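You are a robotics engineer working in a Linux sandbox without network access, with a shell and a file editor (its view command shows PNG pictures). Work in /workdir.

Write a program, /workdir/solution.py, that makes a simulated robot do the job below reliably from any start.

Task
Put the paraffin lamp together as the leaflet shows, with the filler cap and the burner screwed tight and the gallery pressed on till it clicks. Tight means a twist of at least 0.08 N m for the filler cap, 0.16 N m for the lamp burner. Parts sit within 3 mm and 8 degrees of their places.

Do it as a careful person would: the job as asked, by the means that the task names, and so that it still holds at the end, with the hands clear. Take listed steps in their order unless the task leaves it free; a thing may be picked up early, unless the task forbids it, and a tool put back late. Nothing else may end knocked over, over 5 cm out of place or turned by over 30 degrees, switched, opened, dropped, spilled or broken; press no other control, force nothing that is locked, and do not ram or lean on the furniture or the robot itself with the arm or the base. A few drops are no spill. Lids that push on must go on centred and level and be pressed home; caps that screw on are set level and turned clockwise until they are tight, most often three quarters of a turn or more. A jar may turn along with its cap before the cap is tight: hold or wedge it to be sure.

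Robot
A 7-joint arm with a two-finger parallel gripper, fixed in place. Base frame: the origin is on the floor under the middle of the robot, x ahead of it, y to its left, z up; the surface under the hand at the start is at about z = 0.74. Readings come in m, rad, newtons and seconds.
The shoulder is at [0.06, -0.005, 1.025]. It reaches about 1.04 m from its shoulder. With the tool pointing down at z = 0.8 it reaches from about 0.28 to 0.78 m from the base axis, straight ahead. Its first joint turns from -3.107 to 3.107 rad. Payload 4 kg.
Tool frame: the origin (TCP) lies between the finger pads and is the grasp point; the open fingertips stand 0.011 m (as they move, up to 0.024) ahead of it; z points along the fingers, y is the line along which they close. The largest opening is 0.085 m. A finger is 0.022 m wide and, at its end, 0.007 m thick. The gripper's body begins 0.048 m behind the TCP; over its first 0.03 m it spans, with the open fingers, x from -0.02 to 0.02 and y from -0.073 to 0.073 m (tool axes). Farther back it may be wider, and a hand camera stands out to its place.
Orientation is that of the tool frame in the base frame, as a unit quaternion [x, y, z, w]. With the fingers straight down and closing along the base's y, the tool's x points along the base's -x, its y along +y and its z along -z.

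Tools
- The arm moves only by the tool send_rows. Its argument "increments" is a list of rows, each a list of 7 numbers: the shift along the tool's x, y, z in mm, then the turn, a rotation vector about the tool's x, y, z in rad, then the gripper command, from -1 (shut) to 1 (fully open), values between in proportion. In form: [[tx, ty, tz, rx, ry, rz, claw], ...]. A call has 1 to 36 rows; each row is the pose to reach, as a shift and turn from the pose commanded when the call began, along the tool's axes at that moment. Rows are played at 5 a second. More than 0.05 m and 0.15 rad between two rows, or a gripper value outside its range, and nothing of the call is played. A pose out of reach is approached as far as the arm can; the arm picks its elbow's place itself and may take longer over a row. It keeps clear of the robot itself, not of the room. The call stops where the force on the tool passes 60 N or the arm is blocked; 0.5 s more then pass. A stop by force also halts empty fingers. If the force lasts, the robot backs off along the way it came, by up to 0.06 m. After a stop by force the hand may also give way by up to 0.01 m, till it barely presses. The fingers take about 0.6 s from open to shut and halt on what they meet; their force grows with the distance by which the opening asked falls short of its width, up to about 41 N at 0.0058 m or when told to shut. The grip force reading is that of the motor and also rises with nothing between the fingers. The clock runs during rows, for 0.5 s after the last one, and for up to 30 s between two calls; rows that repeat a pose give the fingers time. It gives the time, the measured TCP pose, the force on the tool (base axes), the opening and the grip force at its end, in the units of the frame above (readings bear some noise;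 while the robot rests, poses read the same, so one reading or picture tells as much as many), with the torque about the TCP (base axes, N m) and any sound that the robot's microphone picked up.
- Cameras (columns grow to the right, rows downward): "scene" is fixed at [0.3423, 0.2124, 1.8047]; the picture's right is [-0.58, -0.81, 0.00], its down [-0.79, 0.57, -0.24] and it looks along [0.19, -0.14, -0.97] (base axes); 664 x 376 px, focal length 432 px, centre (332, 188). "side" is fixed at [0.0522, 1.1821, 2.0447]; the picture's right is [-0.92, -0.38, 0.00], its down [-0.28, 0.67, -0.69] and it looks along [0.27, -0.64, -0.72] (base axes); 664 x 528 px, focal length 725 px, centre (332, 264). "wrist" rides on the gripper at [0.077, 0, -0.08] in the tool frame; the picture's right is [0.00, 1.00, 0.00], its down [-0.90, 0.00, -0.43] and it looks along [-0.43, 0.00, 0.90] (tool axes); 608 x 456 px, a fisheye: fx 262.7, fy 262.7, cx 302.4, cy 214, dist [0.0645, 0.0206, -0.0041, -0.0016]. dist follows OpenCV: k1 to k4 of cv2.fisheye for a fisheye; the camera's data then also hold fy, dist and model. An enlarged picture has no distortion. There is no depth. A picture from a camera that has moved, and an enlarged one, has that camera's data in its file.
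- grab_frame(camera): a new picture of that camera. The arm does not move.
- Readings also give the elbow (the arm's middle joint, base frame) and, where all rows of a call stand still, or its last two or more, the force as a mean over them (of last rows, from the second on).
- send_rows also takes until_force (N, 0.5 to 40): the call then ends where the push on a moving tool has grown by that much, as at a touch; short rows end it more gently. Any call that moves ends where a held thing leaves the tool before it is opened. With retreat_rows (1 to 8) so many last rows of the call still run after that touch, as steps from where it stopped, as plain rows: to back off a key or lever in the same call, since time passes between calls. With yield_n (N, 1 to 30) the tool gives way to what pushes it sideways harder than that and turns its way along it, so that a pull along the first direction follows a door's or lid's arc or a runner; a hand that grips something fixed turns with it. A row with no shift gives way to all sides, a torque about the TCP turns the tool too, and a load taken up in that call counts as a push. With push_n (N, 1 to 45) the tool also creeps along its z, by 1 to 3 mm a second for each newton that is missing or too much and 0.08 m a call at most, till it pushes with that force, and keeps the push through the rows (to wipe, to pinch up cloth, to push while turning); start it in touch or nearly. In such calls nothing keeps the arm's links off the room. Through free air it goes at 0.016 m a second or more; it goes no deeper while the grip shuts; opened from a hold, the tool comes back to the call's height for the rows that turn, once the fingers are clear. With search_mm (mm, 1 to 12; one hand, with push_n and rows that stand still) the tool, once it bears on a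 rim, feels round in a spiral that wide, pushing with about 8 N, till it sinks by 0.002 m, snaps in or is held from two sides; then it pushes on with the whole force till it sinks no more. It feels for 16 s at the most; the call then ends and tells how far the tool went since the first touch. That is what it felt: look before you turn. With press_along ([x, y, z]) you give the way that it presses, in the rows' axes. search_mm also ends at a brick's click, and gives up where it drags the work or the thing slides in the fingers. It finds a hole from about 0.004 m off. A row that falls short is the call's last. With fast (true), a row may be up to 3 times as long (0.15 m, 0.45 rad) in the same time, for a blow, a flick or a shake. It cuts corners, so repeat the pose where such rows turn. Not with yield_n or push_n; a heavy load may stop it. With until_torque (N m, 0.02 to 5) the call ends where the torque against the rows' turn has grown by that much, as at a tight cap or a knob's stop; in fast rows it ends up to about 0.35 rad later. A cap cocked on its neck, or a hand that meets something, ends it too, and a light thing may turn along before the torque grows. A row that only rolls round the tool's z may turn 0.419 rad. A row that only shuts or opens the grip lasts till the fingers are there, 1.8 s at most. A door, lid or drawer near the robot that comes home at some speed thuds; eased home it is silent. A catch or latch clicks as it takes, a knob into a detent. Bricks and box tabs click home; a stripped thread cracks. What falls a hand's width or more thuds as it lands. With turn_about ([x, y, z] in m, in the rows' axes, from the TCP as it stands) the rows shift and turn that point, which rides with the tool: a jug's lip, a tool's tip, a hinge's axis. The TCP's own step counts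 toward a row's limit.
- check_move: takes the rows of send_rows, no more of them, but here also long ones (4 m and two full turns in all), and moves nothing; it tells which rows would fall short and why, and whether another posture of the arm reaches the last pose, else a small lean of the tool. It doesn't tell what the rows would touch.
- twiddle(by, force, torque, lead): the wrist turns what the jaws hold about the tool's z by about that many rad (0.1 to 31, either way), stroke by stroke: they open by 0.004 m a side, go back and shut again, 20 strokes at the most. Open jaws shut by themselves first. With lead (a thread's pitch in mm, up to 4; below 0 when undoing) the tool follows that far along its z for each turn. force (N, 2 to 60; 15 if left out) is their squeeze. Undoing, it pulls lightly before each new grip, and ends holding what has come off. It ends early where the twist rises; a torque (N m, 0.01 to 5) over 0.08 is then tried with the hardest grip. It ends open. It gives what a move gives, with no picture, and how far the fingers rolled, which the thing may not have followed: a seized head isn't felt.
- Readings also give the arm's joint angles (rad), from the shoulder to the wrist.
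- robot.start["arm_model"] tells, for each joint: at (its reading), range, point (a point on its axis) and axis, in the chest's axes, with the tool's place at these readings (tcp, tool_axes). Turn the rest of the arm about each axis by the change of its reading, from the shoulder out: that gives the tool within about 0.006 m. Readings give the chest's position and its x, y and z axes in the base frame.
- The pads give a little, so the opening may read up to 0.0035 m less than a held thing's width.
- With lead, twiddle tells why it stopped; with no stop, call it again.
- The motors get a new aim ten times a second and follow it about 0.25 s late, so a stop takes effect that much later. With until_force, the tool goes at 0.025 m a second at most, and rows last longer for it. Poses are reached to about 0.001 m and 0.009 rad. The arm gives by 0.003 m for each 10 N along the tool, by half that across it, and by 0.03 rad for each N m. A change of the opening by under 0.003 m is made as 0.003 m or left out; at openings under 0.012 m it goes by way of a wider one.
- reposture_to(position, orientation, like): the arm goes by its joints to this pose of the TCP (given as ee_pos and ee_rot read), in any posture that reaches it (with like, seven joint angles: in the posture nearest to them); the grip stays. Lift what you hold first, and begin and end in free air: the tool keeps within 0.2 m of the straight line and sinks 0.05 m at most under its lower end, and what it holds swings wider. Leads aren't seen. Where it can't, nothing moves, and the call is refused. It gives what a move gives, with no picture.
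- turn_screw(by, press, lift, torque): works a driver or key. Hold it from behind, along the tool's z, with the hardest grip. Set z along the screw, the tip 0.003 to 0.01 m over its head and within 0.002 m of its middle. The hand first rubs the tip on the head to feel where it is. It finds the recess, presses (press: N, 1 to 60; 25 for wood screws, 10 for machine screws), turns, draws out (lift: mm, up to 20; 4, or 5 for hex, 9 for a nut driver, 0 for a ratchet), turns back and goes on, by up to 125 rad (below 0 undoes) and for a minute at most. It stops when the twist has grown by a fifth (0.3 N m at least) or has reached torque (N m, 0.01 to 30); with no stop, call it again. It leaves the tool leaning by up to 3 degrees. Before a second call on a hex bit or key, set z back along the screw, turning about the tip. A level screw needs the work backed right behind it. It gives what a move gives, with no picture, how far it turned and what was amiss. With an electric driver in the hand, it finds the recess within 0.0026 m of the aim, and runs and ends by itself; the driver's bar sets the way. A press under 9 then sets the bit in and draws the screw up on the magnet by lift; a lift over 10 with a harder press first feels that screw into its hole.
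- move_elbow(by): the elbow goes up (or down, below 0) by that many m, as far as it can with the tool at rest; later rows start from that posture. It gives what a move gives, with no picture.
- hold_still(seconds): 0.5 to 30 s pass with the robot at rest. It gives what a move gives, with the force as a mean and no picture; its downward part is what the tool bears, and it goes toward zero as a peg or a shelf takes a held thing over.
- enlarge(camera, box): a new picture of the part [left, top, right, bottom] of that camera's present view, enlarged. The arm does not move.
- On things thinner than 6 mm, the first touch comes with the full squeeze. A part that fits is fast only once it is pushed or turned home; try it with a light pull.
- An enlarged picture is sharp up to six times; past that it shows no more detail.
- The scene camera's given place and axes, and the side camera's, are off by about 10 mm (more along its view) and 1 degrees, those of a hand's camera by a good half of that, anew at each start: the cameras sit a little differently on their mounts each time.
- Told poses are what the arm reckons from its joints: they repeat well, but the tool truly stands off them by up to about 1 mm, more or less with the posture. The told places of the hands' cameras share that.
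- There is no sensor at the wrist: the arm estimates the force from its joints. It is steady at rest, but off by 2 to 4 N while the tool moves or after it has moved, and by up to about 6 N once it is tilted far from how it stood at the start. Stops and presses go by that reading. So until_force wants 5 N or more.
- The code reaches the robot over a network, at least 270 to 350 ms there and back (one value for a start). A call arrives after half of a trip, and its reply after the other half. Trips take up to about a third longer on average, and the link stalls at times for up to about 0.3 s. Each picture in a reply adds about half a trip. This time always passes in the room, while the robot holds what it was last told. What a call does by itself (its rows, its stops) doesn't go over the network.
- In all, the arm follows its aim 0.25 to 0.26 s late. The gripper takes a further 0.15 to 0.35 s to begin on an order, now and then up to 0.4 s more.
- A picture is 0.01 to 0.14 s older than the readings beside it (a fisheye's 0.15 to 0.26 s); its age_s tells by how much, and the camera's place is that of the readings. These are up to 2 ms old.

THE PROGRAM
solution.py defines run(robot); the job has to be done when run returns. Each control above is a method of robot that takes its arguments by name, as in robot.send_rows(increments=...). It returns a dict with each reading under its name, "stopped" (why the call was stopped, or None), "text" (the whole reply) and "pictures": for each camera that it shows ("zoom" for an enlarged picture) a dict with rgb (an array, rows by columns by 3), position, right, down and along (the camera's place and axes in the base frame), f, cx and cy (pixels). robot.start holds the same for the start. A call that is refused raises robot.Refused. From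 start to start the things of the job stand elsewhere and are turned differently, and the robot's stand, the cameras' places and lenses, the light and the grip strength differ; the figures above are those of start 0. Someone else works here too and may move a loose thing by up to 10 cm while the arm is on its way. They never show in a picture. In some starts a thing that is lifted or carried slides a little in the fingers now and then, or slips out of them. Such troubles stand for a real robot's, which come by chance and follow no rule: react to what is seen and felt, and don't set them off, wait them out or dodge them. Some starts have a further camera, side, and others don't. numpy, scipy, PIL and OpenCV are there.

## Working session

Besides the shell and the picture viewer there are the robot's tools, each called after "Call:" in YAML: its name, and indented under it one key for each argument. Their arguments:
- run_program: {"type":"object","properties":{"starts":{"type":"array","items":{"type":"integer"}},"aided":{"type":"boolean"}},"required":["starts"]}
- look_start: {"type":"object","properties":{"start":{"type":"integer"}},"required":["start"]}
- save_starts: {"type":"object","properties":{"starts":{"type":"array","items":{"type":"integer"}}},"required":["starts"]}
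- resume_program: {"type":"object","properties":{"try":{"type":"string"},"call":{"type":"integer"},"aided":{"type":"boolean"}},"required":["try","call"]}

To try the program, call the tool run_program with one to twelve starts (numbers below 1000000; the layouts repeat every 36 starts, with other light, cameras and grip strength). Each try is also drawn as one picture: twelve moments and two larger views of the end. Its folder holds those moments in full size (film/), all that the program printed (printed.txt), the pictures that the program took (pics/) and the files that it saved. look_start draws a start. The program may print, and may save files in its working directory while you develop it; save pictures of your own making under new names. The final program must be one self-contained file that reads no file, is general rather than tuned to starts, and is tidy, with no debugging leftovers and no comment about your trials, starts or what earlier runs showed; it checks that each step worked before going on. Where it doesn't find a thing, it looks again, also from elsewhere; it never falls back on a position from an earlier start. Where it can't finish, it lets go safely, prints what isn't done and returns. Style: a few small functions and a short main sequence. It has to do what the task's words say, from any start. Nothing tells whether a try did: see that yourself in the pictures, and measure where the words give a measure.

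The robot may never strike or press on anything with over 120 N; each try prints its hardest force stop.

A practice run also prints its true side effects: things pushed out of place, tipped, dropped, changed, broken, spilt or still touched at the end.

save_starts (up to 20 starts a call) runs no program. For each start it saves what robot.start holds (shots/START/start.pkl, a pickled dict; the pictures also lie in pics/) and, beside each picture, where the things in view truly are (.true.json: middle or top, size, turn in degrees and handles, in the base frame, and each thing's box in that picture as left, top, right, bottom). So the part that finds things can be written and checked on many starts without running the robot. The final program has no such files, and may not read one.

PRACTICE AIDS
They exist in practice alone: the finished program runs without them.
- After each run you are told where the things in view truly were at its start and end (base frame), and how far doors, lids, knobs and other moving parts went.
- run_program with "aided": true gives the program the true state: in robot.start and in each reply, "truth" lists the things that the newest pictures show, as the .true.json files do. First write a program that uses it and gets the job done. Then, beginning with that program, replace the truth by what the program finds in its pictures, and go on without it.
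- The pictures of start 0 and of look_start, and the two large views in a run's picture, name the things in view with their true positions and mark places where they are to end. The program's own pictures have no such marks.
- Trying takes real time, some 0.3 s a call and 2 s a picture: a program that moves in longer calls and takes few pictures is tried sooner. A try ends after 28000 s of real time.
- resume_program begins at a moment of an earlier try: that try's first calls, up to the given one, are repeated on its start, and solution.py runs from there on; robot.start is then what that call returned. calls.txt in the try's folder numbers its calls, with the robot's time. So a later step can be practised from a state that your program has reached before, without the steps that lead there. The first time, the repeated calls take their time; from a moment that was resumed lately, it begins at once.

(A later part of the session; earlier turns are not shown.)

```bash
cd /workdir && wc -l dev/main.py && cat dev/main.py
```

```text
798 dev/main.py
"""Assemble the paraffin lamp, guided by the wrist camera.

Every part is a solid of revolution, so its pose is found by laying its rims and silhouette over
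the edges in a picture. Part sizes are in mm, everything else in m and rad.
"""
from contextlib import suppress
from dataclasses import dataclass, field
from itertools import cycle, product

import cv2
import numpy as np
from scipy.optimize import least_squares, minimize
from scipy.spatial.transform import Rotation
import pickle, time, sys  #DBG
np.set_printoptions(precision=2, suppress=True, linewidth=200)  #DBG
LOG = open('log.txt', 'w')  #DBG
def log(*a): print(*[round(x, 2) if isinstance(x, float) else x for x in a], file=LOG, flush=True)  #DBG

MM = 1e-3
UP = np.array([0, 0, 1.0])
TABLE = 0.74
SHOULDER = np.array([0.06, 0, 1.025])
WRIST_REACH, WRIST_TO_TCP = 0.695, 0.31
OPEN = 0.085
LENS = np.array([0.077, 0, -0.08])
LENS_AXES = np.array([[0, 1, 0], [-0.902, 0, -0.432], [-0.432, 0, 0.902]])
SURE, LIKELY = 0.5, 0.35  # shares of a part's outline that a picture has to show
PITCH = 2.5  # of both threads, mm
TURNS = np.arange(-2.4, 2.41, 0.2)  # the hand's yaws, counted from the line out from the shoulder
# Rows of places to view the table from: distance from the shoulder, lean, yaws.
SURVEY = [(0.37, 0.1, (-0.75, -0.25, 0.25, 0.75)), (0.50, 0.25, (0.8, 0.4, 0, -0.4, -0.8)), (0.68, 0.55, (-0.68, -0.34, 0, 0.34, 0.68))]


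@dataclass(eq=False)
class Part:
    name: str
    profile: list  # corners (radius, height) of its section
    marks: list  # rims (radius, height) that show from above
    width: float = 0  # where it is gripped
    depth: float = 0  # how far below its top the fingertips go
    seat: float = 0  # height of its foot in the finished lamp
    loose: float = 0  # how much higher it rests before it is screwed or pressed home
    torque: float = 0  # least twist, N m
    lean: float = 0  # least lean of the hand, rad

    def __post_init__(self):
        self.profile = np.array(self.profile, float)
        self.radius, self.height = self.profile.max(0) * MM
        self.width, self.depth, self.seat, self.loose = np.array([self.width, self.depth, self.seat, self.loose]) * MM
        section = cv2.fillPoly(np.zeros((1400, 800), np.uint8), [np.int32(self.profile * 10 + [0, 10])], 1)
        self.section = cv2.erode(section, np.ones((5, 5)))


FOUNT = Part("fount", [(0, 0), (60, 0), (69.8, 43), (69.6, 67.5), (61.3, 73), (61.3, 75.7), (16.7, 76), (16.8, 87.3), (15.8, 88), (13.5, 88), (13.5, 76), (6.9, 76), (6.9, 127.8), (5.8, 129), (3.9, 129), (3.9, 90), (0, 90)], [(61.3, 72), (69.6, 64)])
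NECK = Part("filler neck", [(4.9, 76), (7.25, 76), (7.25, 84.8), (6.25, 86), (4.9, 86)], [])
CAP = Part("filler cap", [(0, 0), (11.8, 0), (11.7, 12.2), (9.5, 13.8), (5.5, 14.7), (0, 15)], [(11.8, 9)], 24, 12, 77, 4.5, 0.08)
WICK = Part("wick sleeve", [(7.6, 0), (11.4, 0), (11.4, 30), (11.2, 30), (11.2, 53.8), (10, 55), (7.6, 55)], [(7.6, 55), (11.3, 54)], 23, 24, 76)
BURNER = Part("lamp burner", [(17, 0), (21.4, 0), (21.4, 16.3), (26.1, 16.3), (26, 28.2), (15, 28.2), (15, 48.8), (14, 50), (12.1, 50), (12.1, 12), (17, 12)], [(12.1, 50), (15, 49), (26, 29)], 30, 16, 76.5, 5.8, 0.16)
SPREADER = Part("flame spreader", [(0, 0), (2.3, 0), (2.5, 17), (7, 17), (7.2, 34.2), (9.9, 34.2), (9.9, 36.1), (0, 36.1)], [(9.9, 39.8)], 20, 13, 110.5)
RING = Part("shade ring", [(15.6, 0), (56, 0), (56.7, 11), (54.4, 11), (53.4, 9.8), (53.2, 3.7), (46.7, 3.7), (46.7, 0), (21.8, 0), (21.8, 11.8), (15.6, 11.8)], [(15.6, 12), (21.8, 12), (56.7, 11), (46.7, 3.7)], 43.6, 10.5, 105)
GALLERY = Part("chimney gallery", [(15.8, 0), (25.9, 0), (25.9, 20), (23.9, 20), (22.1, 18.1), (22.1, 5), (15.5, 5)], [(25.9, 20), (15.5, 5), (22.5, 19)], 52, 16, 116.5, 1.6)
CHIMNEY = Part("glass chimney", [(19, 0), (21, 0), (21, 22), (25.5, 38), (25.5, 47), (18, 68), (18, 130), (15.8, 130), (15.8, 68), (23, 47), (23, 38), (19, 22)], [(18, 130), (15.8, 130)], 36, 30, 121.5)
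SHADE = Part("white lamp shade", [(49, 0), (52, 0), (56.5, 28), (49.5, 50), (28.8, 75), (28.8, 85.5), (25.5, 85.8), (26, 73.2), (47, 49), (53.5, 28)], [(25.6, 85.5), (56.5, 28)], 57, 11, 108, lean=0.8)
SMOKE = Part("smoke cap", [(0, 0), (14, 0), (14, 9.4), (19.8, 9.4), (19.8, 21.9), (21.6, 21.9), (21.9, 22.8), (17, 26.5), (9, 29), (0, 30)], [(21.9, 22.8)], 43, 22, 243)
PARTS = [CAP, WICK, BURNER, SPREADER, RING, GALLERY, CHIMNEY, SHADE, SMOKE]  # in the leaflet's order


# ---------------------------------------------------------------- geometry

def unit(v):
    return v / np.linalg.norm(v, axis=-1, keepdims=True)


def heading(yaw):
    return np.array([np.cos(yaw), np.sin(yaw), 0])


def azimuth(p, origin=SHOULDER):
    return np.arctan2(p[1] - origin[1], p[0] - origin[0])


def level(p, z):
    return np.r_[p[:2], z]


def apart(p, q):
    return np.linalg.norm((p - q)[..., :2], axis=-1)


def tool_axes(yaw, lean):
    """Fingers down and the camera toward `yaw`, then tipped that way by `lean`."""
    return Rotation.from_euler("yz", [-lean, yaw]).as_matrix() @ np.diag([1.0, -1, -1])


def fingertip(width):
    """How far the fingertips stand ahead of the TCP at this opening."""
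    return np.sqrt(0.0568 ** 2 - (width / 2 - 0.00544) ** 2) - 0.03203


@dataclass(eq=False)
class Body:
    """A part in a pose: the middle of its foot, and axes whose z runs up through it."""
    part: Part
    foot: np.ndarray
    axes: np.ndarray = field(default_factory=lambda: np.eye(3))

    @property
    def top(self):
        return self.foot + self.axes[:, 2] * self.part.height

    def moved(self, shift, turn=np.eye(3)):
        return Body(self.part, shift + turn @ self.foot, turn @ self.axes)

    def hull(self, margin):
        rims = [(r * MM + margin) * heading(a) + UP * z * MM for r, z in self.part.profile for a in np.arange(12) * np.pi / 6]
        return self.foot + np.array(rims) @ self.axes.T

    def contains(self, points):
        x, y, z = np.moveaxis(np.float32((points - self.foot) @ self.axes * 1e4), -1, 0)
        return cv2.remap(self.part.section, np.hypot(x, y), z + 10, cv2.INTER_NEAREST) > 0

    def edges(self, eye):
        """Short strokes (pairs of points) along the sharp rims and the silhouette, seen from `eye`."""
        x, y, height = (eye - self.foot) @ self.axes / MM
        distance, corners = np.hypot(x, y), self.part.profile
        sides = np.roll(corners, -1, 0) - corners
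        normals = unit(sides[:, ::-1] * [1, -1])
        spacing, strokes = 0.7 + corners.max() / 60, []
        for (r, z), side, before, after in zip(corners, sides, np.roll(normals, 1, 0), normals):
            a = np.linspace(0, 2 * np.pi, int(2 * np.pi * r / spacing), endpoint=False)
            first, second = (n[0] * (distance * np.cos(a) - r) + n[1] * (height - z) > 0 for n in (before, after))
            strokes += [[(r, z, t), (r, z, t + 0.01)] for t in a[(first != second) | first & (before @ after < 0.8)]]
            graze = (r - after[1] * (height - z) / after[0]) / distance if after[0] > 0.01 else 1
            if abs(graze) < 1:
                along = np.arange(0.3, np.hypot(*side), spacing) / np.hypot(*side)
                strokes += [[(*((r, z) + t * side), way * np.arccos(graze)) for t in (u, u + 0.01)] for u in along for way in (-1, 1)]
        r, z, a = np.moveaxis(np.array(strokes), -1, 0)
        a = a + np.arctan2(y, x)
        return self.foot + np.stack([r * np.cos(a), r * np.sin(a), z], -1) @ self.axes.T * MM


# ---------------------------------------------------------------- vision

def edge_field(rgb, blur):
    """Edge strength, as a vector at twice the edge's angle so that its polarity drops out."""
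    img = cv2.GaussianBlur(rgb.astype(np.float32), (0, 0), blur)
    gx, gy = cv2.Sobel(img, -1, 1, 0) / 8, cv2.Sobel(img, -1, 0, 1) / 8
    xx, yy, xy = (gx * gx).sum(2), (gy * gy).sum(2), (gx * gy).sum(2)
    return np.dstack([xx - yy, 2 * xy]) / (xx + yy + 1)[..., None] ** 0.75


def sample(img, pixels):
    return cv2.remap(img, np.float32(pixels), None, cv2.INTER_LINEAR)


class View:
    """A wrist picture, with the hand's pose and opening when it was taken."""

    def __init__(self, picture, arm):
        self.picture, self.p, self.R, self.width = picture, arm.p, arm.R, arm.width
        self.size = np.array(picture["rgb"].shape[1::-1])
        self.edges = edge_field(picture["rgb"], 1.0)
        self.correct(arm.trim)

    def correct(self, trim):
        self.eye = self.p + self.R @ (LENS + trim[:3])
        self.axes = Rotation.from_rotvec(trim[3:]).as_matrix() @ LENS_AXES @ self.R.T

    def pixels(self, points):
        d, lens = (points - self.eye) @ self.axes.T, self.picture
        if "dist" in lens:
            r = np.hypot(d[..., 0], d[..., 1]) + 1e-9
            t = np.arctan2(r, d[..., 2])
            scale = t * np.polyval([*lens["dist"][::-1], 1], t * t) / r
        else:
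            scale = 1 / np.maximum(d[..., 2], MM)
        return d[..., :2] * scale[..., None] * lens["f"] + [lens["cx"], lens["cy"]]

    def in_hand(self, points):
        x, y, z = np.moveaxis((points - self.p) @ self.R, -1, 0)
        y, z = abs(y) - self.width / 2, z - fingertip(self.width)
        finger = (abs(x) < 0.0115) & (z < MM) & (y > -0.3 * MM) & (y < 0.009 - z / 3)
        return finger | (abs(x) < 0.02) & (z < -0.042) & (y < 0.04) & ((y > -0.01) | (z < -0.062))

    def outline(self, bodies, others=()):
        """The strokes of `bodies` that nothing hides, and their directions in the picture."""
        strokes = np.concatenate([body.edges(self.eye) for body in bodies])
        rays = self.eye - strokes[:, :1]
        rays = strokes[:, :1] + unit(rays) * np.arange(0.6 * MM, np.linalg.norm(rays, axis=2).min(), 0.8 * MM)[:, None]
        hidden = np.any([self.in_hand(rays)] + [body.contains(rays) for body in [*bodies, *others]], (0, 2))
        pixels = self.pixels(strokes)
        shown = ~hidden & (pixels[:, 0] > 0).all(1) & (pixels[:, 0] < self.size).all(1)
        a, b = unit(pixels[shown, 1] - pixels[shown, 0]).T
        return strokes[shown, 0], np.stack([b * b - a * a, -2 * a * b], 1)

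    def rim_map(self, rims, grid, cell):
        """For each grid point, how well level circles (radius, height) about it lie on edges."""
        total = 0
        for r, z in rims:
            e = edge_field(sample(self.picture["rgb"], self.pixels(grid + UP * z * MM)), 0.7)
            n = int(r * MM / cell) + 2
            y, x = np.mgrid[-n:n + 1, -n:n + 1]
            ring, a = np.maximum(0, 1 - abs(np.hypot(x, y) - r * MM / cell)), 2 * np.arctan2(y, x)
            total += (cv2.filter2D(e[..., 0], -1, ring * np.cos(a)) + cv2.filter2D(e[..., 1], -1, ring * np.sin(a))) / ring.sum()
        return total / len(rims)


def match(views, bodies, reach, others=(), step=0.9, play=np.inf):
    """Shift and tilt `bodies` as one till their outline lies on the pictures' edges.

    `reach` is how far to search along the first body's x, y and z (mm) and about its x and y
    (degrees); 0 keeps that fixed. A change as large as `play` (same units) halves a pose's merit.
    Gives the first body's new pose and the share of the outline seen.
    """
    body = bodies[0]
    lever = max(body.part.height, body.part.radius)
    scale = np.r_[1, 1, 1, [np.radians(lever / MM)] * 2]
    reach, play = reach * scale, play * scale
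    free, limit = np.eye(5)[reach > 0], np.maximum(reach[reach > 0] + 1, 3)
    outlines = [(view, *view.outline(bodies, others)) for view in views]
    outlines = [o for o in outlines if len(o[1]) > 20]
    if not outlines:
        return body, 0

    def motion(x):
        x = x @ free * MM
        turn = Rotation.from_rotvec(x[:, 3:] / lever @ body.axes.T[:2]).as_matrix()
        return body.top + x[:, :3] @ body.axes.T - turn @ body.top, turn

    def support(x, fields, count, most=np.inf):
        (shift, turn), total = motion(x), 0
        for (view, points, ways), edges in zip(outlines, fields):
            some = np.s_[::1 + len(points) // count]
            pixels = view.pixels(points[some] @ turn.transpose(0, 2, 1) + shift[:, None])
            total += (sample(edges, pixels) * ways[some]).sum(2).clip(-most, most).mean(1)
        return total / len(outlines)

    def merit(x, fields, count):
        return support(x, fields, count) / (1 + ((x @ free / play) ** 2).sum(1))

    def polish(x):
        simplex = np.vstack([x, x + 0.3 * np.eye(len(x))])
        return minimize(lambda x: -merit(x[None], sharp, 900)[0], x, method="Nelder-Mead", bounds=np.c_[-limit, limit], options=dict(initial_simplex=simplex, xatol=0.02, fatol=0.002))

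    sharp = [view.edges for view, *_ in outlines]
    soft = [cv2.GaussianBlur(v.edges, (0, 0), 0.4 * step * MM * v.picture["f"] / np.linalg.norm(body.top - v.eye)) for v, *_ in outlines]
    grid = np.array(list(product(*[np.arange(-(r // step), r // step + 1) * step for r in reach[reach > 0]])))
    scores = np.concatenate([merit(batch, soft, 200) for batch in np.array_split(grid, 1 + len(grid) // 1000)])
    best = min((polish(x) for x in (grid[scores.argmax()], 0 * grid[0])), key=lambda result: result.fun)
    shift, turn = motion(best.x[None])
    return body.moved(shift[0], turn[0]), support(best.x[None], sharp, 900, 3)[0] / 3


def table_map(views, rims, grid, cell):
    """Rim support over the whole table, each view counting where it looks steeply down."""
    total = weights = 0
    for view in views:
        coarse = grid[::4, ::4] + UP * rims[0][1] * MM
        u, v = np.moveaxis(view.pixels(coarse), -1, 0)
        weight = np.exp(-(apart(coarse, view.eye) / 0.25) ** 2) * (12 < v) * (v < 262) * (abs(u - 304) < 270)
        weight = cv2.resize(weight, grid.shape[1::-1])
        weight *= weight > 0.15
        x, y, w, h = cv2.boundingRect(np.uint8(weight > 0))
        box, score = np.s_[max(0, y - 50):y + h + 50, max(0, x - 50):x + w + 50], np.zeros_like(weight)
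        score[box] = view.rim_map(rims, grid[box], cell)
        total, weights = total + weight * score, weights + weight
    return total / (weights + 0.3)


def spot(views, part, table, taken):
    """The likeliest place where `part` stands, away from the `taken` (centre, radius) circles."""
    cell = 1.4 * MM
    x, y = np.meshgrid(np.arange(0.26, 1.04, cell), np.arange(-0.7, 0.7, cell))
    grid = np.dstack([x, y, 0 * x + table + 3 * MM])
    score, found = table_map(views, part.marks, grid, cell), []
    for centre, radius in taken:
        score[apart(grid, centre) < radius] = 0
    for _ in range(12 if part is CHIMNEY else 4):
        body = Body(part, grid.reshape(-1, 3)[score.argmax()])
        nearest = sorted(views, key=lambda view: np.linalg.norm(view.pixels(body.top) - (304, 150)))[:3]
        match_, seen = match(nearest, [body], (2, 2, 3, 0, 0))
        found.append((match_, seen + score.max() / 6))
        score[apart(grid, body.foot) < 0.015] = 0
    log('  spot', part.name, max(found, key=lambda f: f[1])[0].foot * 1e3, np.array([f[1] for f in found]))  #DBG
< truncated lines 287-510 >
...e, 0, 0), (top - 0.05 * out, 0, 0.7)]
        views, seen = [], []
        for p, turn, lean in poses:
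            self.travel(p, yaw + turn, lean)
            view = arm.look([fount], 0.02)
            fount, score = match([view], [fount], (16, 16, 12, 0, 0), step=1.5)
            log('cal', fount.foot * 1e3, score)  #DBG
            if score < SURE:
                return False
            views.append(view)
            seen.append(view.axes @ (fount.foot + UP * 0.085 - view.eye))

        def misfit(x):
            for view in views:
                view.correct(x[:6])
            gaps = [view.eye + ray @ view.axes - UP * 0.085 - x[6:] for view, ray in zip(views, seen)]
            return np.r_[np.ravel(gaps) / (0.3 * MM), x[:3] / 0.006, x[3:6] / 0.012]

        x = least_squares(misfit, np.r_[arm.trim, fount.foot], x_scale=0.01, loss="soft_l1").x
        log('trim', x * 1e3, 'res', abs(misfit(x)[:-6].reshape(-1, 3).T * .3).max(1), tr(arm, FOUNT))  #DBG
        if abs(misfit(x)).max() > 6:
            return False
        arm.trim, self.lamp = x[:6], x[6:]
        return self.find_filler(views[0])

    def find_filler(self, view):
        spots = self.lamp + 0.048 * np.array([heading(a) for a in np.arange(0, 2 * np.pi, 0.12)])
        neck, score = max((match([view], [Body(NECK, p)], (3, 3, 0, 0, 0), self.carried()) for p in spots), key=lambda f: f[1])
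        self.filler = neck.foot - self.lamp
        log('  neck', self.filler * 1e3, score)  #DBG
        return score > SURE

    def find_all(self):
        for _ in range(3):
            views = self.survey()
            fount = spot(views, FOUNT, TABLE, self.misses[FOUNT])
            if self.calibrate(fount):
                self.spot_parts(views)
                return True
            self.misses[FOUNT].append((fount.foot, 0.01))
        return False

    def find_lamp(self):
        """Measure the lamp's place anew; if it isn't there, search the table for it."""
        view = self.arm.look(self.built(), 0.01)
        fount, score = match([view], self.built(), (10, 10, 0, 0, 0), self.carried())
        log('  lamp', (fount.foot - self.lamp) * 1e3, score, tr(self.arm, FOUNT))  #DBG
        if score < SURE:
            widest = self.home(SHADE if SHADE in self.fitted else FOUNT)
            self.lamp = level(spot(self.survey(), widest.part, widest.foot[2], []).foot, self.lamp[2])
            log('  RELOCATED', self.lamp * 1e3)  #DBG
            return False
        self.lamp = fount.foot
        return bool(self.fitted) or self.find_filler(view)

    def sits(self, want, slack):
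        """Look, from up to three sides, whether a part stands upright where it is wanted."""
        arm, part, views = self.arm, want.part, []
        for side in (0, 0.035, -0.07):
            if side:
                self.travel(arm.aim[0] + side * heading(arm.yaw + np.pi / 2) + UP * 0.02, arm.yaw, arm.lean)
            views.append(arm.look([want], 0.012))
            body, score = match(views, [want], (5, 5, 7, 0.1, 0.1), self.built())
            log('  sits', (body.foot - want.foot) * 1e3, 'top', (body.top - want.top) * 1e3, 'tilt', np.degrees(np.arccos(min(1, body.axes[2, 2]))), score, tr(arm, part), tr(arm, FOUNT))  #DBG
            self.loose[part] = Body(part, body.top - UP * part.height) if score > SURE else None
            off = body.foot - want.foot
            if score > SURE and np.hypot(*off[:2]) < slack and abs(off[2]) < 2 * MM and body.axes[2, 2] > np.cos(0.07):
                return True
        log('  UNSEATED')  #DBG
        return False

    # ------------------------------------------------------------ handling parts

    def pose_for(self, body, turns=TURNS):
        """The yaw and lean for taking a part, so that it can still be held upright over the lamp."""
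        part = body.part
        above = Body(part, level(self.home(part).foot, self.top() + 0.015))
        out = azimuth(above.foot)
        leans = [lean for lean in np.arange(part.lean, 1.15, 0.1) if overreach(grasp_point(above, out, lean), out, lean) < 0.01]
        hopeful = [turn for turn in turns if sum(abs(turn - bad) < 0.7 for bad in self.bad_turns[part]) < 2]
        return choose_pose(body, leans or [1.1], self.others(part), hopeful or turns)

    def pick(self, part):
        """Look at a loose part from above and take it, the shade ring between its spokes."""
        guess, aside = self.loose.pop(part), 0
        yaw, lean = self.pose_for(guess)
        over = guess.top + UP * 0.16 - tool_axes(yaw, lean) @ LENS
        self.travel(within_reach(level(over, max(over[2], self.lamp[2] + 0.18)), yaw, lean), yaw, lean)
        view = self.arm.look([guess], 0.015)
        body, score = match([view], [guess], (14, 14, 3, 0, 0), self.built())
        log('  over', body.foot * 1e3, score, tr(self.arm, part))  #DBG
        if score < SURE:
            self.misses[part].append((guess.foot, 0.01))
            return False
        if part is RING:
            spoke = find_spoke(view, body)
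            yaw, lean = self.pose_for(body, (spoke - azimuth(body.foot)) % (np.pi / 3) + np.arange(-2, 2) * np.pi / 3)
            aside = 0.004 * np.cos(3 * (yaw - spoke)) * heading(yaw)
        log('  pose', yaw - azimuth(body.foot), lean, 'gap', clearance(grasp_point(body, yaw, lean), tool_axes(yaw, lean), opening(part), self.others(part)) * 1e3)  #DBG
        return self.grip(body, view, yaw, lean, aside)

    def grip(self, body, first_view, yaw, lean, aside):
        """Close in on a part by two more looks, grip it and lift it clear of what it stood on."""
        arm, part = self.arm, body.part
        arm.jaws(opening(part))
        hover = grasp_point(body, yaw, lean) + aside + UP * (part.depth + 0.015)
        arm.move(within_reach(level(hover, arm.aim[0][2]), yaw, lean), yaw, lean)
        arm.approach(hover)
        view = arm.look([body], 0.008)
        foot = match([first_view, view], [body], (4, 4, 6, 0, 0), self.built())[0].foot
        body, score = match([view], [Body(part, level(foot, max(foot[2], self.lamp[2])))], (3, 3, 0, 0, 0), self.built())
        log('  hover', body.foot * 1e3, score)  #DBG
        if score > LIKELY:
            arm.approach(grasp_point(body, yaw, lean) + aside)
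            body, score = match([arm.look([body], 0.005)], [body], (3, 3, 0, 0, 0), self.built())
            log('  last', body.foot * 1e3, score, 'y', ((body.top - arm.p) @ arm.R)[1] * 1e3, tr(arm, part))  #DBG
        if score > LIKELY and arm.p[2] < grasp_point(body, yaw, lean)[2] + 0.003:
            arm.jaws(0)
        if abs(arm.width + MM - part.width) > 3 * MM:
            log('  NOGRASP', (arm.p - grasp_point(body, yaw, lean)) * 1e3, arm.width * 1e3)  #DBG
            self.bad_turns[part].append(yaw - azimuth(body.foot))
            return False
        self.loose[part] = body
        self.held = Body(part, body.foot - arm.p, tool_axes(yaw, 0) * [1, -1, -1]).moved(np.zeros(3), arm.R.T)
        arm.move(arm.aim[0] + UP * 0.035)
        return self.holds()

    def holds(self):
        """Whether the part is still between the fingers; if not, it has to be looked for again."""
        if self.arm.width < self.held.part.width - 5 * MM:
            log('  LOST', self.arm.width * 1e3)  #DBG
            del self.loose[self.held.part]
            self.held = None
        return bool(self.held)

    def check_hold(self):
        """Measure how the part sits in the fingers now; false if it has slipped out."""
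        arm, part = self.arm, self.held.part
        view = arm.look(self.carried(), 0.011)
        if not self.holds():
            return False
        body, score = match([view], self.carried(), (4, 0.1, part.depth / MM, 0.1, 10), self.built(), step=1.1, play=(5, 5, 40, 10, 10))
        was = self.held  #DBG
        self.held = body.moved(-arm.p).moved(np.zeros(3), arm.R.T)
        log('  hold', 'top', self.held.top * 1e3, 'd', (self.held.top - was.top) * 1e3, 'tilt', np.degrees(self.held.axes[:, 2] - was.axes[:, 2]), score, 'w', arm.width * 1e3, tr(arm, part))  #DBG
        return True

    def holding_pose(self, foot, yaw):
        """The hand's pose that stands the held part upright on `foot`."""
        lean = np.arctan2(self.held.axes[0, 2], -self.held.axes[2, 2])
        return foot - tool_axes(yaw, lean) @ self.held.foot, yaw, lean

    def lower(self, foot):
        """Feel the held part down onto `foot`; false if it came to rest higher up, or is gone."""
        arm, yaw = self.arm, self.arm.yaw
        if arm.move(*self.holding_pose(foot + UP * 0.003, yaw), step=0.0025, until_force=7):
            arm.move(*self.holding_pose(foot - UP * 0.003, yaw), step=0.0006, until_force=6)
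        log('  LOWER', (self.carried()[0].foot - foot) * 1e3, bool(arm.stopped))  #DBG
        return self.check_hold() and self.carried()[0].foot[2] < foot[2] + 3 * MM

    def let_go(self):
        arm, part = self.arm, self.held.part
        self.loose[part], self.held = self.carried()[0], None
        arm.jaws(opening(part))
        arm.rise(arm.p[2] + (0.08 if part is SHADE else part.depth + 0.02))

    def put_back(self):
        """Set what is held down where it was taken from."""
        if self.held:
            place = self.loose[self.held.part]
            yaw = choose_pose(place, [max(0, self.arm.lean)], self.others(place.part))[0]
            self.travel(*self.holding_pose(place.foot + UP * 0.04, yaw))
            self.lower(place.foot)
            log('  PUTBACK')  #DBG
        if self.held:
            self.let_go()

    def seat_for(self, part):
        """Where the part's foot has to go; the smoke cap meets the chimney's own top halfway."""
        foot = self.home(part, part.loose).foot
        if part is SMOKE:
            glass = self.home(CHIMNEY)
            glass, score = match([self.arm.look([glass], 0.005)], [glass], (4, 4, 0, 0.1, 0.1), [self.home(SHADE), *self.carried()])
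            log('  chimney top', (glass.top - self.home(CHIMNEY).top) * 1e3, score, tr(self.arm, CHIMNEY))  #DBG
            if score > LIKELY:
                return level((glass.top + foot) / 2, foot[2])
        return foot

    def insert(self, part):
        """Carry the held part to the lamp and set it in its place, a little aside if it catches."""
        for nudge in ((0, 0), (0, 0), (1.2, 0), (-1.2, 0), (0, 1.2), (0, -1.2)):
            goal = self.home(part, part.loose)
            yaw = choose_pose(goal, [max(0, self.arm.lean)], self.others(part))[0] if part is CAP else azimuth(goal.foot)
            back = 0 if part is SHADE else part.radius + 0.04
            self.travel(*self.holding_pose(level(goal.foot, self.top() + 0.012) - back * heading(yaw), yaw))
            if self.check_hold() and self.find_lamp():
                seat = self.seat_for(part)
                foot = seat + np.r_[nudge, 0] * MM
                self.arm.move(*self.holding_pose(level(foot, self.top() + 0.012), yaw))
                if self.lower(foot):
                    self.let_go()
                    return self.sits(Body(part, seat), 3 * MM)
                log('  BLOCKED')  #DBG
            if not self.held:
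                break
        return False

    def screw(self, part):
        """Turn the part down its thread and tighten it; false if the thread never took."""
        arm, body = self.arm, self.loose[part]
        yaw, swing = azimuth(body.foot), 1.0
        if part is CAP:
            yaw, swing = yaw + (azimuth(body.foot, self.lamp) - yaw + np.pi / 2) % np.pi - np.pi / 2, 0.7
        p = grasp_point(Body(part, level(body.foot, self.home(part, part.loose).foot[2])), yaw, 0)
        self.travel(p + UP * 0.02, yaw + swing, 0)
        sunk, stops = 0, 0
        while stops < 3 and sunk < part.loose + 1.5 * PITCH * MM:
            arm.move(p - UP * min(sunk, part.loose), yaw + swing, 0)
            sunk += max(0.1, arm.twiddle(2 * swing)) / (2 * np.pi) * PITCH * MM
            log('  TWIDDLE', sunk / PITCH / MM * 2 * np.pi, 'yaw', arm.yaw - yaw, 'err', (arm.p - p) * 1e3, arm.stopped)  #DBG
            if arm.stopped:
                stops += 3 if sunk > part.loose else 1
        if stops:
            arm.move(p - UP * min(sunk, part.loose), yaw + swing / 2, 0)
            arm.jaws(0)
            # Pressing down keeps the fount from turning along.
            arm.stroke([(0, 0.03 * max(0, row - 4)) for row in range(28)], push_n=12, until_torque=4 * part.torque)
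            log('  tighten', yaw + swing / 2 - arm.yaw, 'err', (arm.p - p) * 1e3, arm.last['moment'], arm.last['ft_force'], (arm.stopped or '')[:60])  #DBG
        arm.jaws(opening(part))
        arm.rise(arm.p[2] + part.depth + 0.02)
        return stops > 0

    def press(self, part):
        """Push the part's rim with both fingertips till it clicks; the arm's give sets the force."""
        arm = self.arm
        for depth in (21, 24, 27):
            touch = self.loose[part].top + UP * fingertip(0.04)
            self.travel(touch + UP * 0.02, azimuth(touch), 0)
            arm.jaws(0.04)
            arm.approach(touch + UP * 0.002)
            reply = arm.stroke([(depth * share, 0) for share in (0.25, 0.5, 0.75, 1, 1, 1, 0.5, 0)])
            log('  PRESS', depth, (arm.p - touch) * 1e3, arm.width * 1e3, (arm.stopped or '')[:60])  #DBG
            arm.rise(touch[2] + 0.02)
            arm.jaws(opening(part))
            if "snap" in reply["text"]:
                return True
            if not self.sits(self.home(part, part.loose), 4 * MM):
                break
        return False

    def fit(self, part):
        """Put one part in its place, finding and picking it anew if it was lost on the way."""
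        for _ in range(8):
            if not self.loose.get(part):
                self.arm.jaws(opening(part))
                self.spot_parts(self.survey())
            if self.pick(part) and self.insert(part):
                if not part.loose:
                    return True
                if self.screw(part) if part.torque else self.press(part):
                    return self.sits(self.home(part), 6 * MM)
            self.put_back()
        return False

    def assemble(self):
        for part in PARTS:
            log('==', part.name, self.arm.last['clock'], time.process_time())  #DBG
            if not self.fit(part):
                return
            self.fitted.append(part)
            del self.loose[part]

    def withdraw(self):
        self.put_back()
        self.arm.jaws(OPEN)
        self.arm.rise(self.headroom(0) + 0.02)
        self.arm.move(self.arm.p - 0.08 * heading(azimuth(self.arm.p)) + UP * 0.03)


def run(robot):
    job = Job(robot)
    try:
        job.arm.unfold()
        if job.find_all():
            job.assemble()
    except robot.Refused as refusal:
        print("The robot refused a move:", refusal)
    job.withdraw()
    log('END', job.arm.last['clock'], time.process_time())  #DBG
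    missing = [part.name for part in PARTS if part not in job.fitted]
    print("Not done: " + ", ".join(missing) if missing else "The lamp is assembled.")
```

```bash
cd /workdir && sed -n 280,515p dev/main.py
```

```text
        nearest = sorted(views, key=lambda view: np.linalg.norm(view.pixels(body.top) - (304, 150)))[:3]
        match_, seen = match(nearest, [body], (2, 2, 3, 0, 0))
        found.append((match_, seen + score.max() / 6))
        score[apart(grid, body.foot) < 0.015] = 0
    log('  spot', part.name, max(found, key=lambda f: f[1])[0].foot * 1e3, np.array([f[1] for f in found]))  #DBG
    return max(found, key=lambda f: f[1])[0]


def find_spoke(view, ring):
    """The heading of one of the shade ring's three spokes."""
    angles = np.arange(180) * np.pi / 90
    circles = np.array([[r * MM * heading(a) for a in angles] for r in range(30, 44, 2)])
    colours = sample(view.picture["rgb"], view.pixels(ring.foot + circles + UP * 0.004)).mean(0)
    return np.angle(((colours - np.median(colours, 0)) ** 2).sum(1) @ np.exp(3j * angles)) / 3


# ---------------------------------------------------------------- arm

def overreach(p, yaw, lean):
    return np.linalg.norm(p - WRIST_TO_TCP * tool_axes(yaw, lean)[:, 2] - SHOULDER) - WRIST_REACH


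def within_reach(p, yaw, lean):
    while overreach(p, yaw, lean) > 0.015:
        p = p - 0.005 * heading(azimuth(p))
    return p


def opening(part):
    return part.width + 0.014


def grasp_point(body, yaw, lean):
    part, R = body.part, tool_axes(yaw, lean)
    edge = 0.0077 * min(1, lean / 0.8)
    return body.top + UP * ((0.011 - edge) * np.sin(lean) - part.depth) + edge * R[:, 0] - fingertip(part.width) * R[:, 2]


def clearance(p, R, width, bodies):
    """The least gap between the hand, taken as a set of balls, and the bodies, taken as posts."""
    half, tip = width / 2 / MM, fingertip(width) / MM
    fingers = [(0, s * y, z, r) for s in (-1, 1) for y, z, r in ((half + 2, tip - 12, 12), (half + 18, tip - 50, 16), (half / 2 + 32, -55, 20))]
    balls = np.array(fingers + [(0, 0, -70, 24), (0, 0, -110, 45), (0, 0, -170, 50), (0, 0, -240, 50), (82, 0, -92, 24), (55, 0, -150, 45), (-48, 0, -120, 24)]) * MM
    centres = p + balls[:, :3] @ R.T
    posts = [(b.foot + b.axes[:, 2] * z * MM, r * MM) for b in bodies for r, z in b.part.profile]
    return min((np.hypot(np.maximum(0, apart(centres, top) - r), np.maximum(0, centres[:, 2] - top[2])) - balls[:, 3]).min() for top, r in posts)


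def choose_pose(body, leans, others, turns=TURNS):
    """The yaw and lean for holding `body` that keep clear of the `others` and within reach."""
    def merit(pose):
        p = grasp_point(body, *pose)
        gap = clearance(p, tool_axes(*pose), opening(body.part), others)
        strain = max(0, overreach(p, *pose), overreach(p + UP * 0.05, *pose))
        return min(gap, 0.02) / 0.01 - strain / 0.004 - 0.2 * abs(pose[0] - azimuth(body.foot)) - pose[1]

    return max(product(azimuth(body.foot) + np.array(turns), leans), key=merit)


class Arm:
    """Moves and pictures in the base frame. Rows count from the commanded pose, kept in `aim`."""

    def __init__(self, robot):
        self.robot, self.claw, self.trim = robot, 1.0, np.zeros(6)
        self.read(robot.start)
        self.n = 0  #DBG

    def read(self, reply, aim=None):
        self.p, self.R = np.array(reply["ee_pos"]), Rotation.from_quat(reply["ee_rot"]).as_matrix()
        self.width, self.stopped = reply["grip_width"], reply["stopped"]
        self.last = reply  #DBG
        if 'heard' in reply['text']: log('  HEARD', [l for l in reply['text'].splitlines() if 'heard' in l])  #DBG
        if aim is None or self.stopped or np.linalg.norm(aim[0] - self.p) > 4 * MM:
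            self.aim = self.p, self.R
        else:
            drift = Rotation.from_matrix(aim[1].T @ self.R).as_rotvec()
            self.aim = aim[0] + 0.1 * (self.p - aim[0]), aim[1] @ Rotation.from_rotvec(0.1 * drift).as_matrix()
        if aim is None or self.stopped:
            turn = np.arctan2(self.R[0, 1], -self.R[1, 1]) - azimuth(self.p)
            self.yaw = azimuth(self.p) + (turn + np.pi) % (2 * np.pi) - np.pi
            self.lean = np.arctan2(self.R[2, 0], -self.R[2, 2])
        return reply

    def move(self, p, yaw=None, lean=None, step=0.04, **how):
        """Go straight to a pose; false if the robot stopped on the way."""
        start = np.r_[self.aim[0], self.yaw, self.lean]
        goal = np.r_[p, self.yaw if yaw is None else yaw, self.lean if lean is None else lean]
        count = int(np.ceil(max(1, np.linalg.norm((goal - start)[:3]) / step, np.linalg.norm((goal - start)[3:]) / 0.12)))
        path = np.linspace(start, goal, count + 1)[1:]
        for first in range(0, count, 24):
            (origin, axes), rows = self.aim, []
            for pose in path[first:first + 24]:
                turn = Rotation.from_matrix(axes.T @ tool_axes(*pose[3:])).as_rotvec()
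                rows.append([*(axes.T @ (pose[:3] - origin) / MM).tolist(), *turn.tolist(), self.claw])
            self.yaw, self.lean = pose[3:]
            self.read(self.robot.send_rows(increments=rows, **how), (pose[:3], tool_axes(*pose[3:])))
            log('   move', p * 1e3, goal[3:], 'err', (self.p - p) * 1e3, 'rot', Rotation.from_matrix(self.R @ tool_axes(*pose[3:]).T).as_rotvec() * 1e3, 'F', self.last['ft_force'], 'q', np.array(self.last['joint angles']), 'w', self.width * 1e3, (self.stopped or '')[:150], how or '')  #DBG
            if self.stopped:
                return False
        return True

    def approach(self, p):
        """Move till something is touched; a stop is tried once more, as the force reading is noisy."""
        return self.move(p, until_force=10) or self.move(p, until_force=10)

    def rise(self, z):
        for _ in range(3):
            if self.p[2] < z - 0.004:
                self.move(within_reach(level(self.aim[0], z), self.yaw, self.lean))

    def stroke(self, steps, **how):
        """Play rows that only advance (mm) and roll along the fingers."""
        rows = [[0, 0, advance, 0, 0, roll, self.claw] for advance, roll in steps]
        return self.read(self.robot.send_rows(increments=rows, **how), None if how else self.aim)

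    def jaws(self, width):
        self.claw = float(np.clip(2 * width / OPEN - 1, -1, 1))
        self.stroke([(0, 0)])
        log('   jaws', width * 1e3, self.width * 1e3, self.last['finger_force'], self.last['ft_force'])  #DBG

    def twiddle(self, angle):
        """One clockwise stroke on a thread; gives the angle that the fingers rolled."""
        reply = self.read(self.robot.twiddle(by=angle, force=20, torque=0.16, lead=PITCH))
        self.claw = min(1, 2 * self.width / OPEN - 1)
        return reply["fingers rolled"]

    def unfold(self):
        """Go up, and by the joints into the posture with the elbow high and the camera facing out."""
        self.rise(1.14)
        for yaw in (-0.6, 0, 0.6):
            p, R = level(SHOULDER, 1.14) + 0.45 * heading(yaw), Rotation.from_matrix(tool_axes(yaw, 0.2))
            with suppress(self.robot.Refused):
                self.read(self.robot.reposture_to(position=p.tolist(), orientation=R.as_quat().tolist(), like=[yaw, 0.7, 0, 1.3, 0, 0.9, 0]))
                return

    def look(self, bodies=(), margin=0.0):
        """Settle and take a wrist picture, enlarged round `bodies` if any are given."""
        self.read(self.robot.hold_still(seconds=0.5), self.aim)
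        if bodies:
            whole = View(self.robot.start["pictures"]["wrist"], self)
            pixels = whole.pixels(np.concatenate([body.hull(margin) for body in bodies]))
            middle = np.clip((pixels.min(0) + pixels.max(0)) / 2, 20, whole.size - 20)
            half = np.clip(np.ptp(pixels, axis=0).max() / 2 + 6, 38, 220)
            box = np.r_[np.maximum(middle - half, 0), np.minimum(middle + half, whole.size)]
            reply = self.robot.enlarge(camera="wrist", box=box.tolist())
        else:
            reply = self.robot.grab_frame(camera="wrist")
        picture = reply["pictures"]["zoom" if bodies else "wrist"]
        self.truth = reply.get('truth')  #DBG
        self.n += 1; name = f'{self.n:03d}_{sys._getframe(1).f_code.co_name}_{bodies[0].part.name if bodies else ""}'.replace(' ', '_')  #DBG
        pickle.dump(dict(pic={k: v for k, v in picture.items() if k != 'rgb'}, p=self.p, R=self.R, trim=self.trim, truth=self.truth, w=self.width, yaw=self.yaw, lean=self.lean, bodies=[(b.part.name, b.foot, b.axes) for b in bodies]), open(name + '.pkl', 'wb'))  #DBG
        cv2.imwrite(name + '.png', picture['rgb'][..., ::-1])  #DBG
        return View(picture, self)


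def things(tr):  #DBG
    return {t['name'].replace('green lamp ', ''): t for t in (tr['things'] if isinstance(tr, dict) else tr or [])}  #DBG
def tr(arm, part):  #DBG
    t = things(arm.truth).get(part.name)  #DBG
    return f"| true {t['centre']} foot {t['foot_top_z'][0]} yaw {t['yaw']} tilt {t['tilt']}" if t else ''  #DBG
# ---------------------------------------------------------------- the job

class Job:
    """What is known of the table: the lamp, the parts fitted, those still loose and the one held."""

    def __init__(self, robot):
        self.arm = Arm(robot)
        self.lamp, self.filler = UP * TABLE, np.zeros(3)
        self.fitted, self.loose, self.held = [], {}, None
        self.misses = {part: [] for part in [FOUNT, *PARTS]}
        self.bad_turns = {part: [] for part in PARTS}
        self.survey_shifts = cycle((0, 0.15, -0.15))

    def home(self, part, rise=0.0):
        return Body(part, self.lamp + (self.filler if part is CAP else 0) + UP * (part.seat + rise))

    def built(self):
        return [self.home(part) for part in [FOUNT, *self.fitted]]

    def top(self):
        return max(body.top[2] for body in self.built())

    def others(self, part):
        return self.built() + [body for body in self.loose.values() if body and body.part is not part]

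    def carried(self):
        return [self.held.moved(self.arm.p, self.arm.R)] if self.held else []

    def hang(self, lean):
        """How far the hand, with what it holds, reaches below the TCP on its way to this lean."""
        return max([0.03] + [-(tool_axes(0, a) @ self.held.foot)[2] for a in (lean, self.arm.lean) if self.held])

    def headroom(self, lean):
        """The height at which the hand passes over the lamp and the loose parts."""
        return max(self.top(), self.lamp[2] + 0.145) + self.hang(lean) + 0.012

    def travel(self, p, yaw, lean):
        """Go up, across above everything, and down."""
        arm, z = self.arm, max(self.headroom(lean), p[2])
        arm.rise(z)
        arm.move(within_reach(level(p, z), yaw, lean), yaw, lean)
        if p[2] < z - 0.002 and not arm.stopped:
            arm.approach(p)

    # ------------------------------------------------------------ finding things

    def survey(self):
        """Take pictures of the whole table, each time from somewhat other places."""
        views, shift = [], next(self.survey_shifts)
        for radius, lean, yaws in SURVEY:
            for yaw in np.add(yaws, shift):
                self.travel(level(SHOULDER, TABLE + 0.31 + self.hang(lean)) + radius * heading(yaw), yaw, lean)
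                views.append(self.arm.look())
        return views

    def spot_parts(self, views):
        for view in views:
            view.correct(self.arm.trim)
        taken = [(self.lamp, FOUNT.radius + 0.011)]
        for part in (SHADE, RING, BURNER, SMOKE, GALLERY, WICK, SPREADER, CAP, CHIMNEY):
            if part not in self.fitted:
                self.loose[part] = spot(views, part, self.lamp[2], taken + self.misses[part])
                taken.append((self.loose[part].foot, part.radius + 0.011))

    def calibrate(self, fount):
        """Look at the fount from all round to learn its place and how the camera sits on the hand."""
        arm, yaw, top = self.arm, azimuth(fount.foot), fount.foot + UP * 0.19
        out, side = heading(yaw), heading(yaw + np.pi / 2)
        poses = [(top + UP * 0.06 - 0.04 * out, 0, 0), (top, 1.9, 0), (top, 0, 0), (top, -1.9, 0), (top - 0.077 * out + 0.05 * side, 0, 0), (top - 0.077 * out - 0.05 * side, 0, 0), (top - 0.05 * out, 0, 0.7)]
        views, seen = [], []
        for p, turn, lean in poses:
            self.travel(p, yaw + turn, lean)
            view = arm.look([fount], 0.02)
            fount, score = match([view], [fount], (16, 16, 12, 0, 0), step=1.5)
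            log('cal', fount.foot * 1e3, score)  #DBG
            if score < SURE:
```

```bash
cd /workdir && cp solution.py dev/solution_prev.py && cp dev/main.py solution.py && python3 -m py_compile solution.py && ls tries 2>/dev/null | tail -5; ls; cat dev/rolls.py
```

```text
__pycache__
dev
mont.py
pics
runs
shots
solution.py
start0
truth.py
v
import sys,re,glob
def nums(s): return [float(x) for x in re.findall(r'-?\d+\.?\d*(?:e-?\d+)?',s)]
for run in sorted(sum([glob.glob('/workdir/runs/'+a) for a in sys.argv[1:]],[])):
    prev=None; out=[]; t=None; F=0
    for l in open(run+'/log.txt'):
        k=l.split()[0]
        if k=='jaws' and l.split()[1]=='0.0': F=nums(l)[2]
        if k=='tighten': t=(nums(l)[0],'stopped' in l,F)
        if k=='sits' and l.count('|')==2:
            a,b=[nums(x)[-2] for x in l.split('|')[1:]]
            if t: out.append(f'turned {(prev[0]-prev[1]-a+b)%360:.0f} fount {(b-prev[1]+180)%360-180:.0f} last {t[0]:.2f} {"" if t[1] else "NOSTOP"} F{t[2]:.0f}'); t=None
            prev=a,b
    print(run[-12:],' | '.join(out))
```

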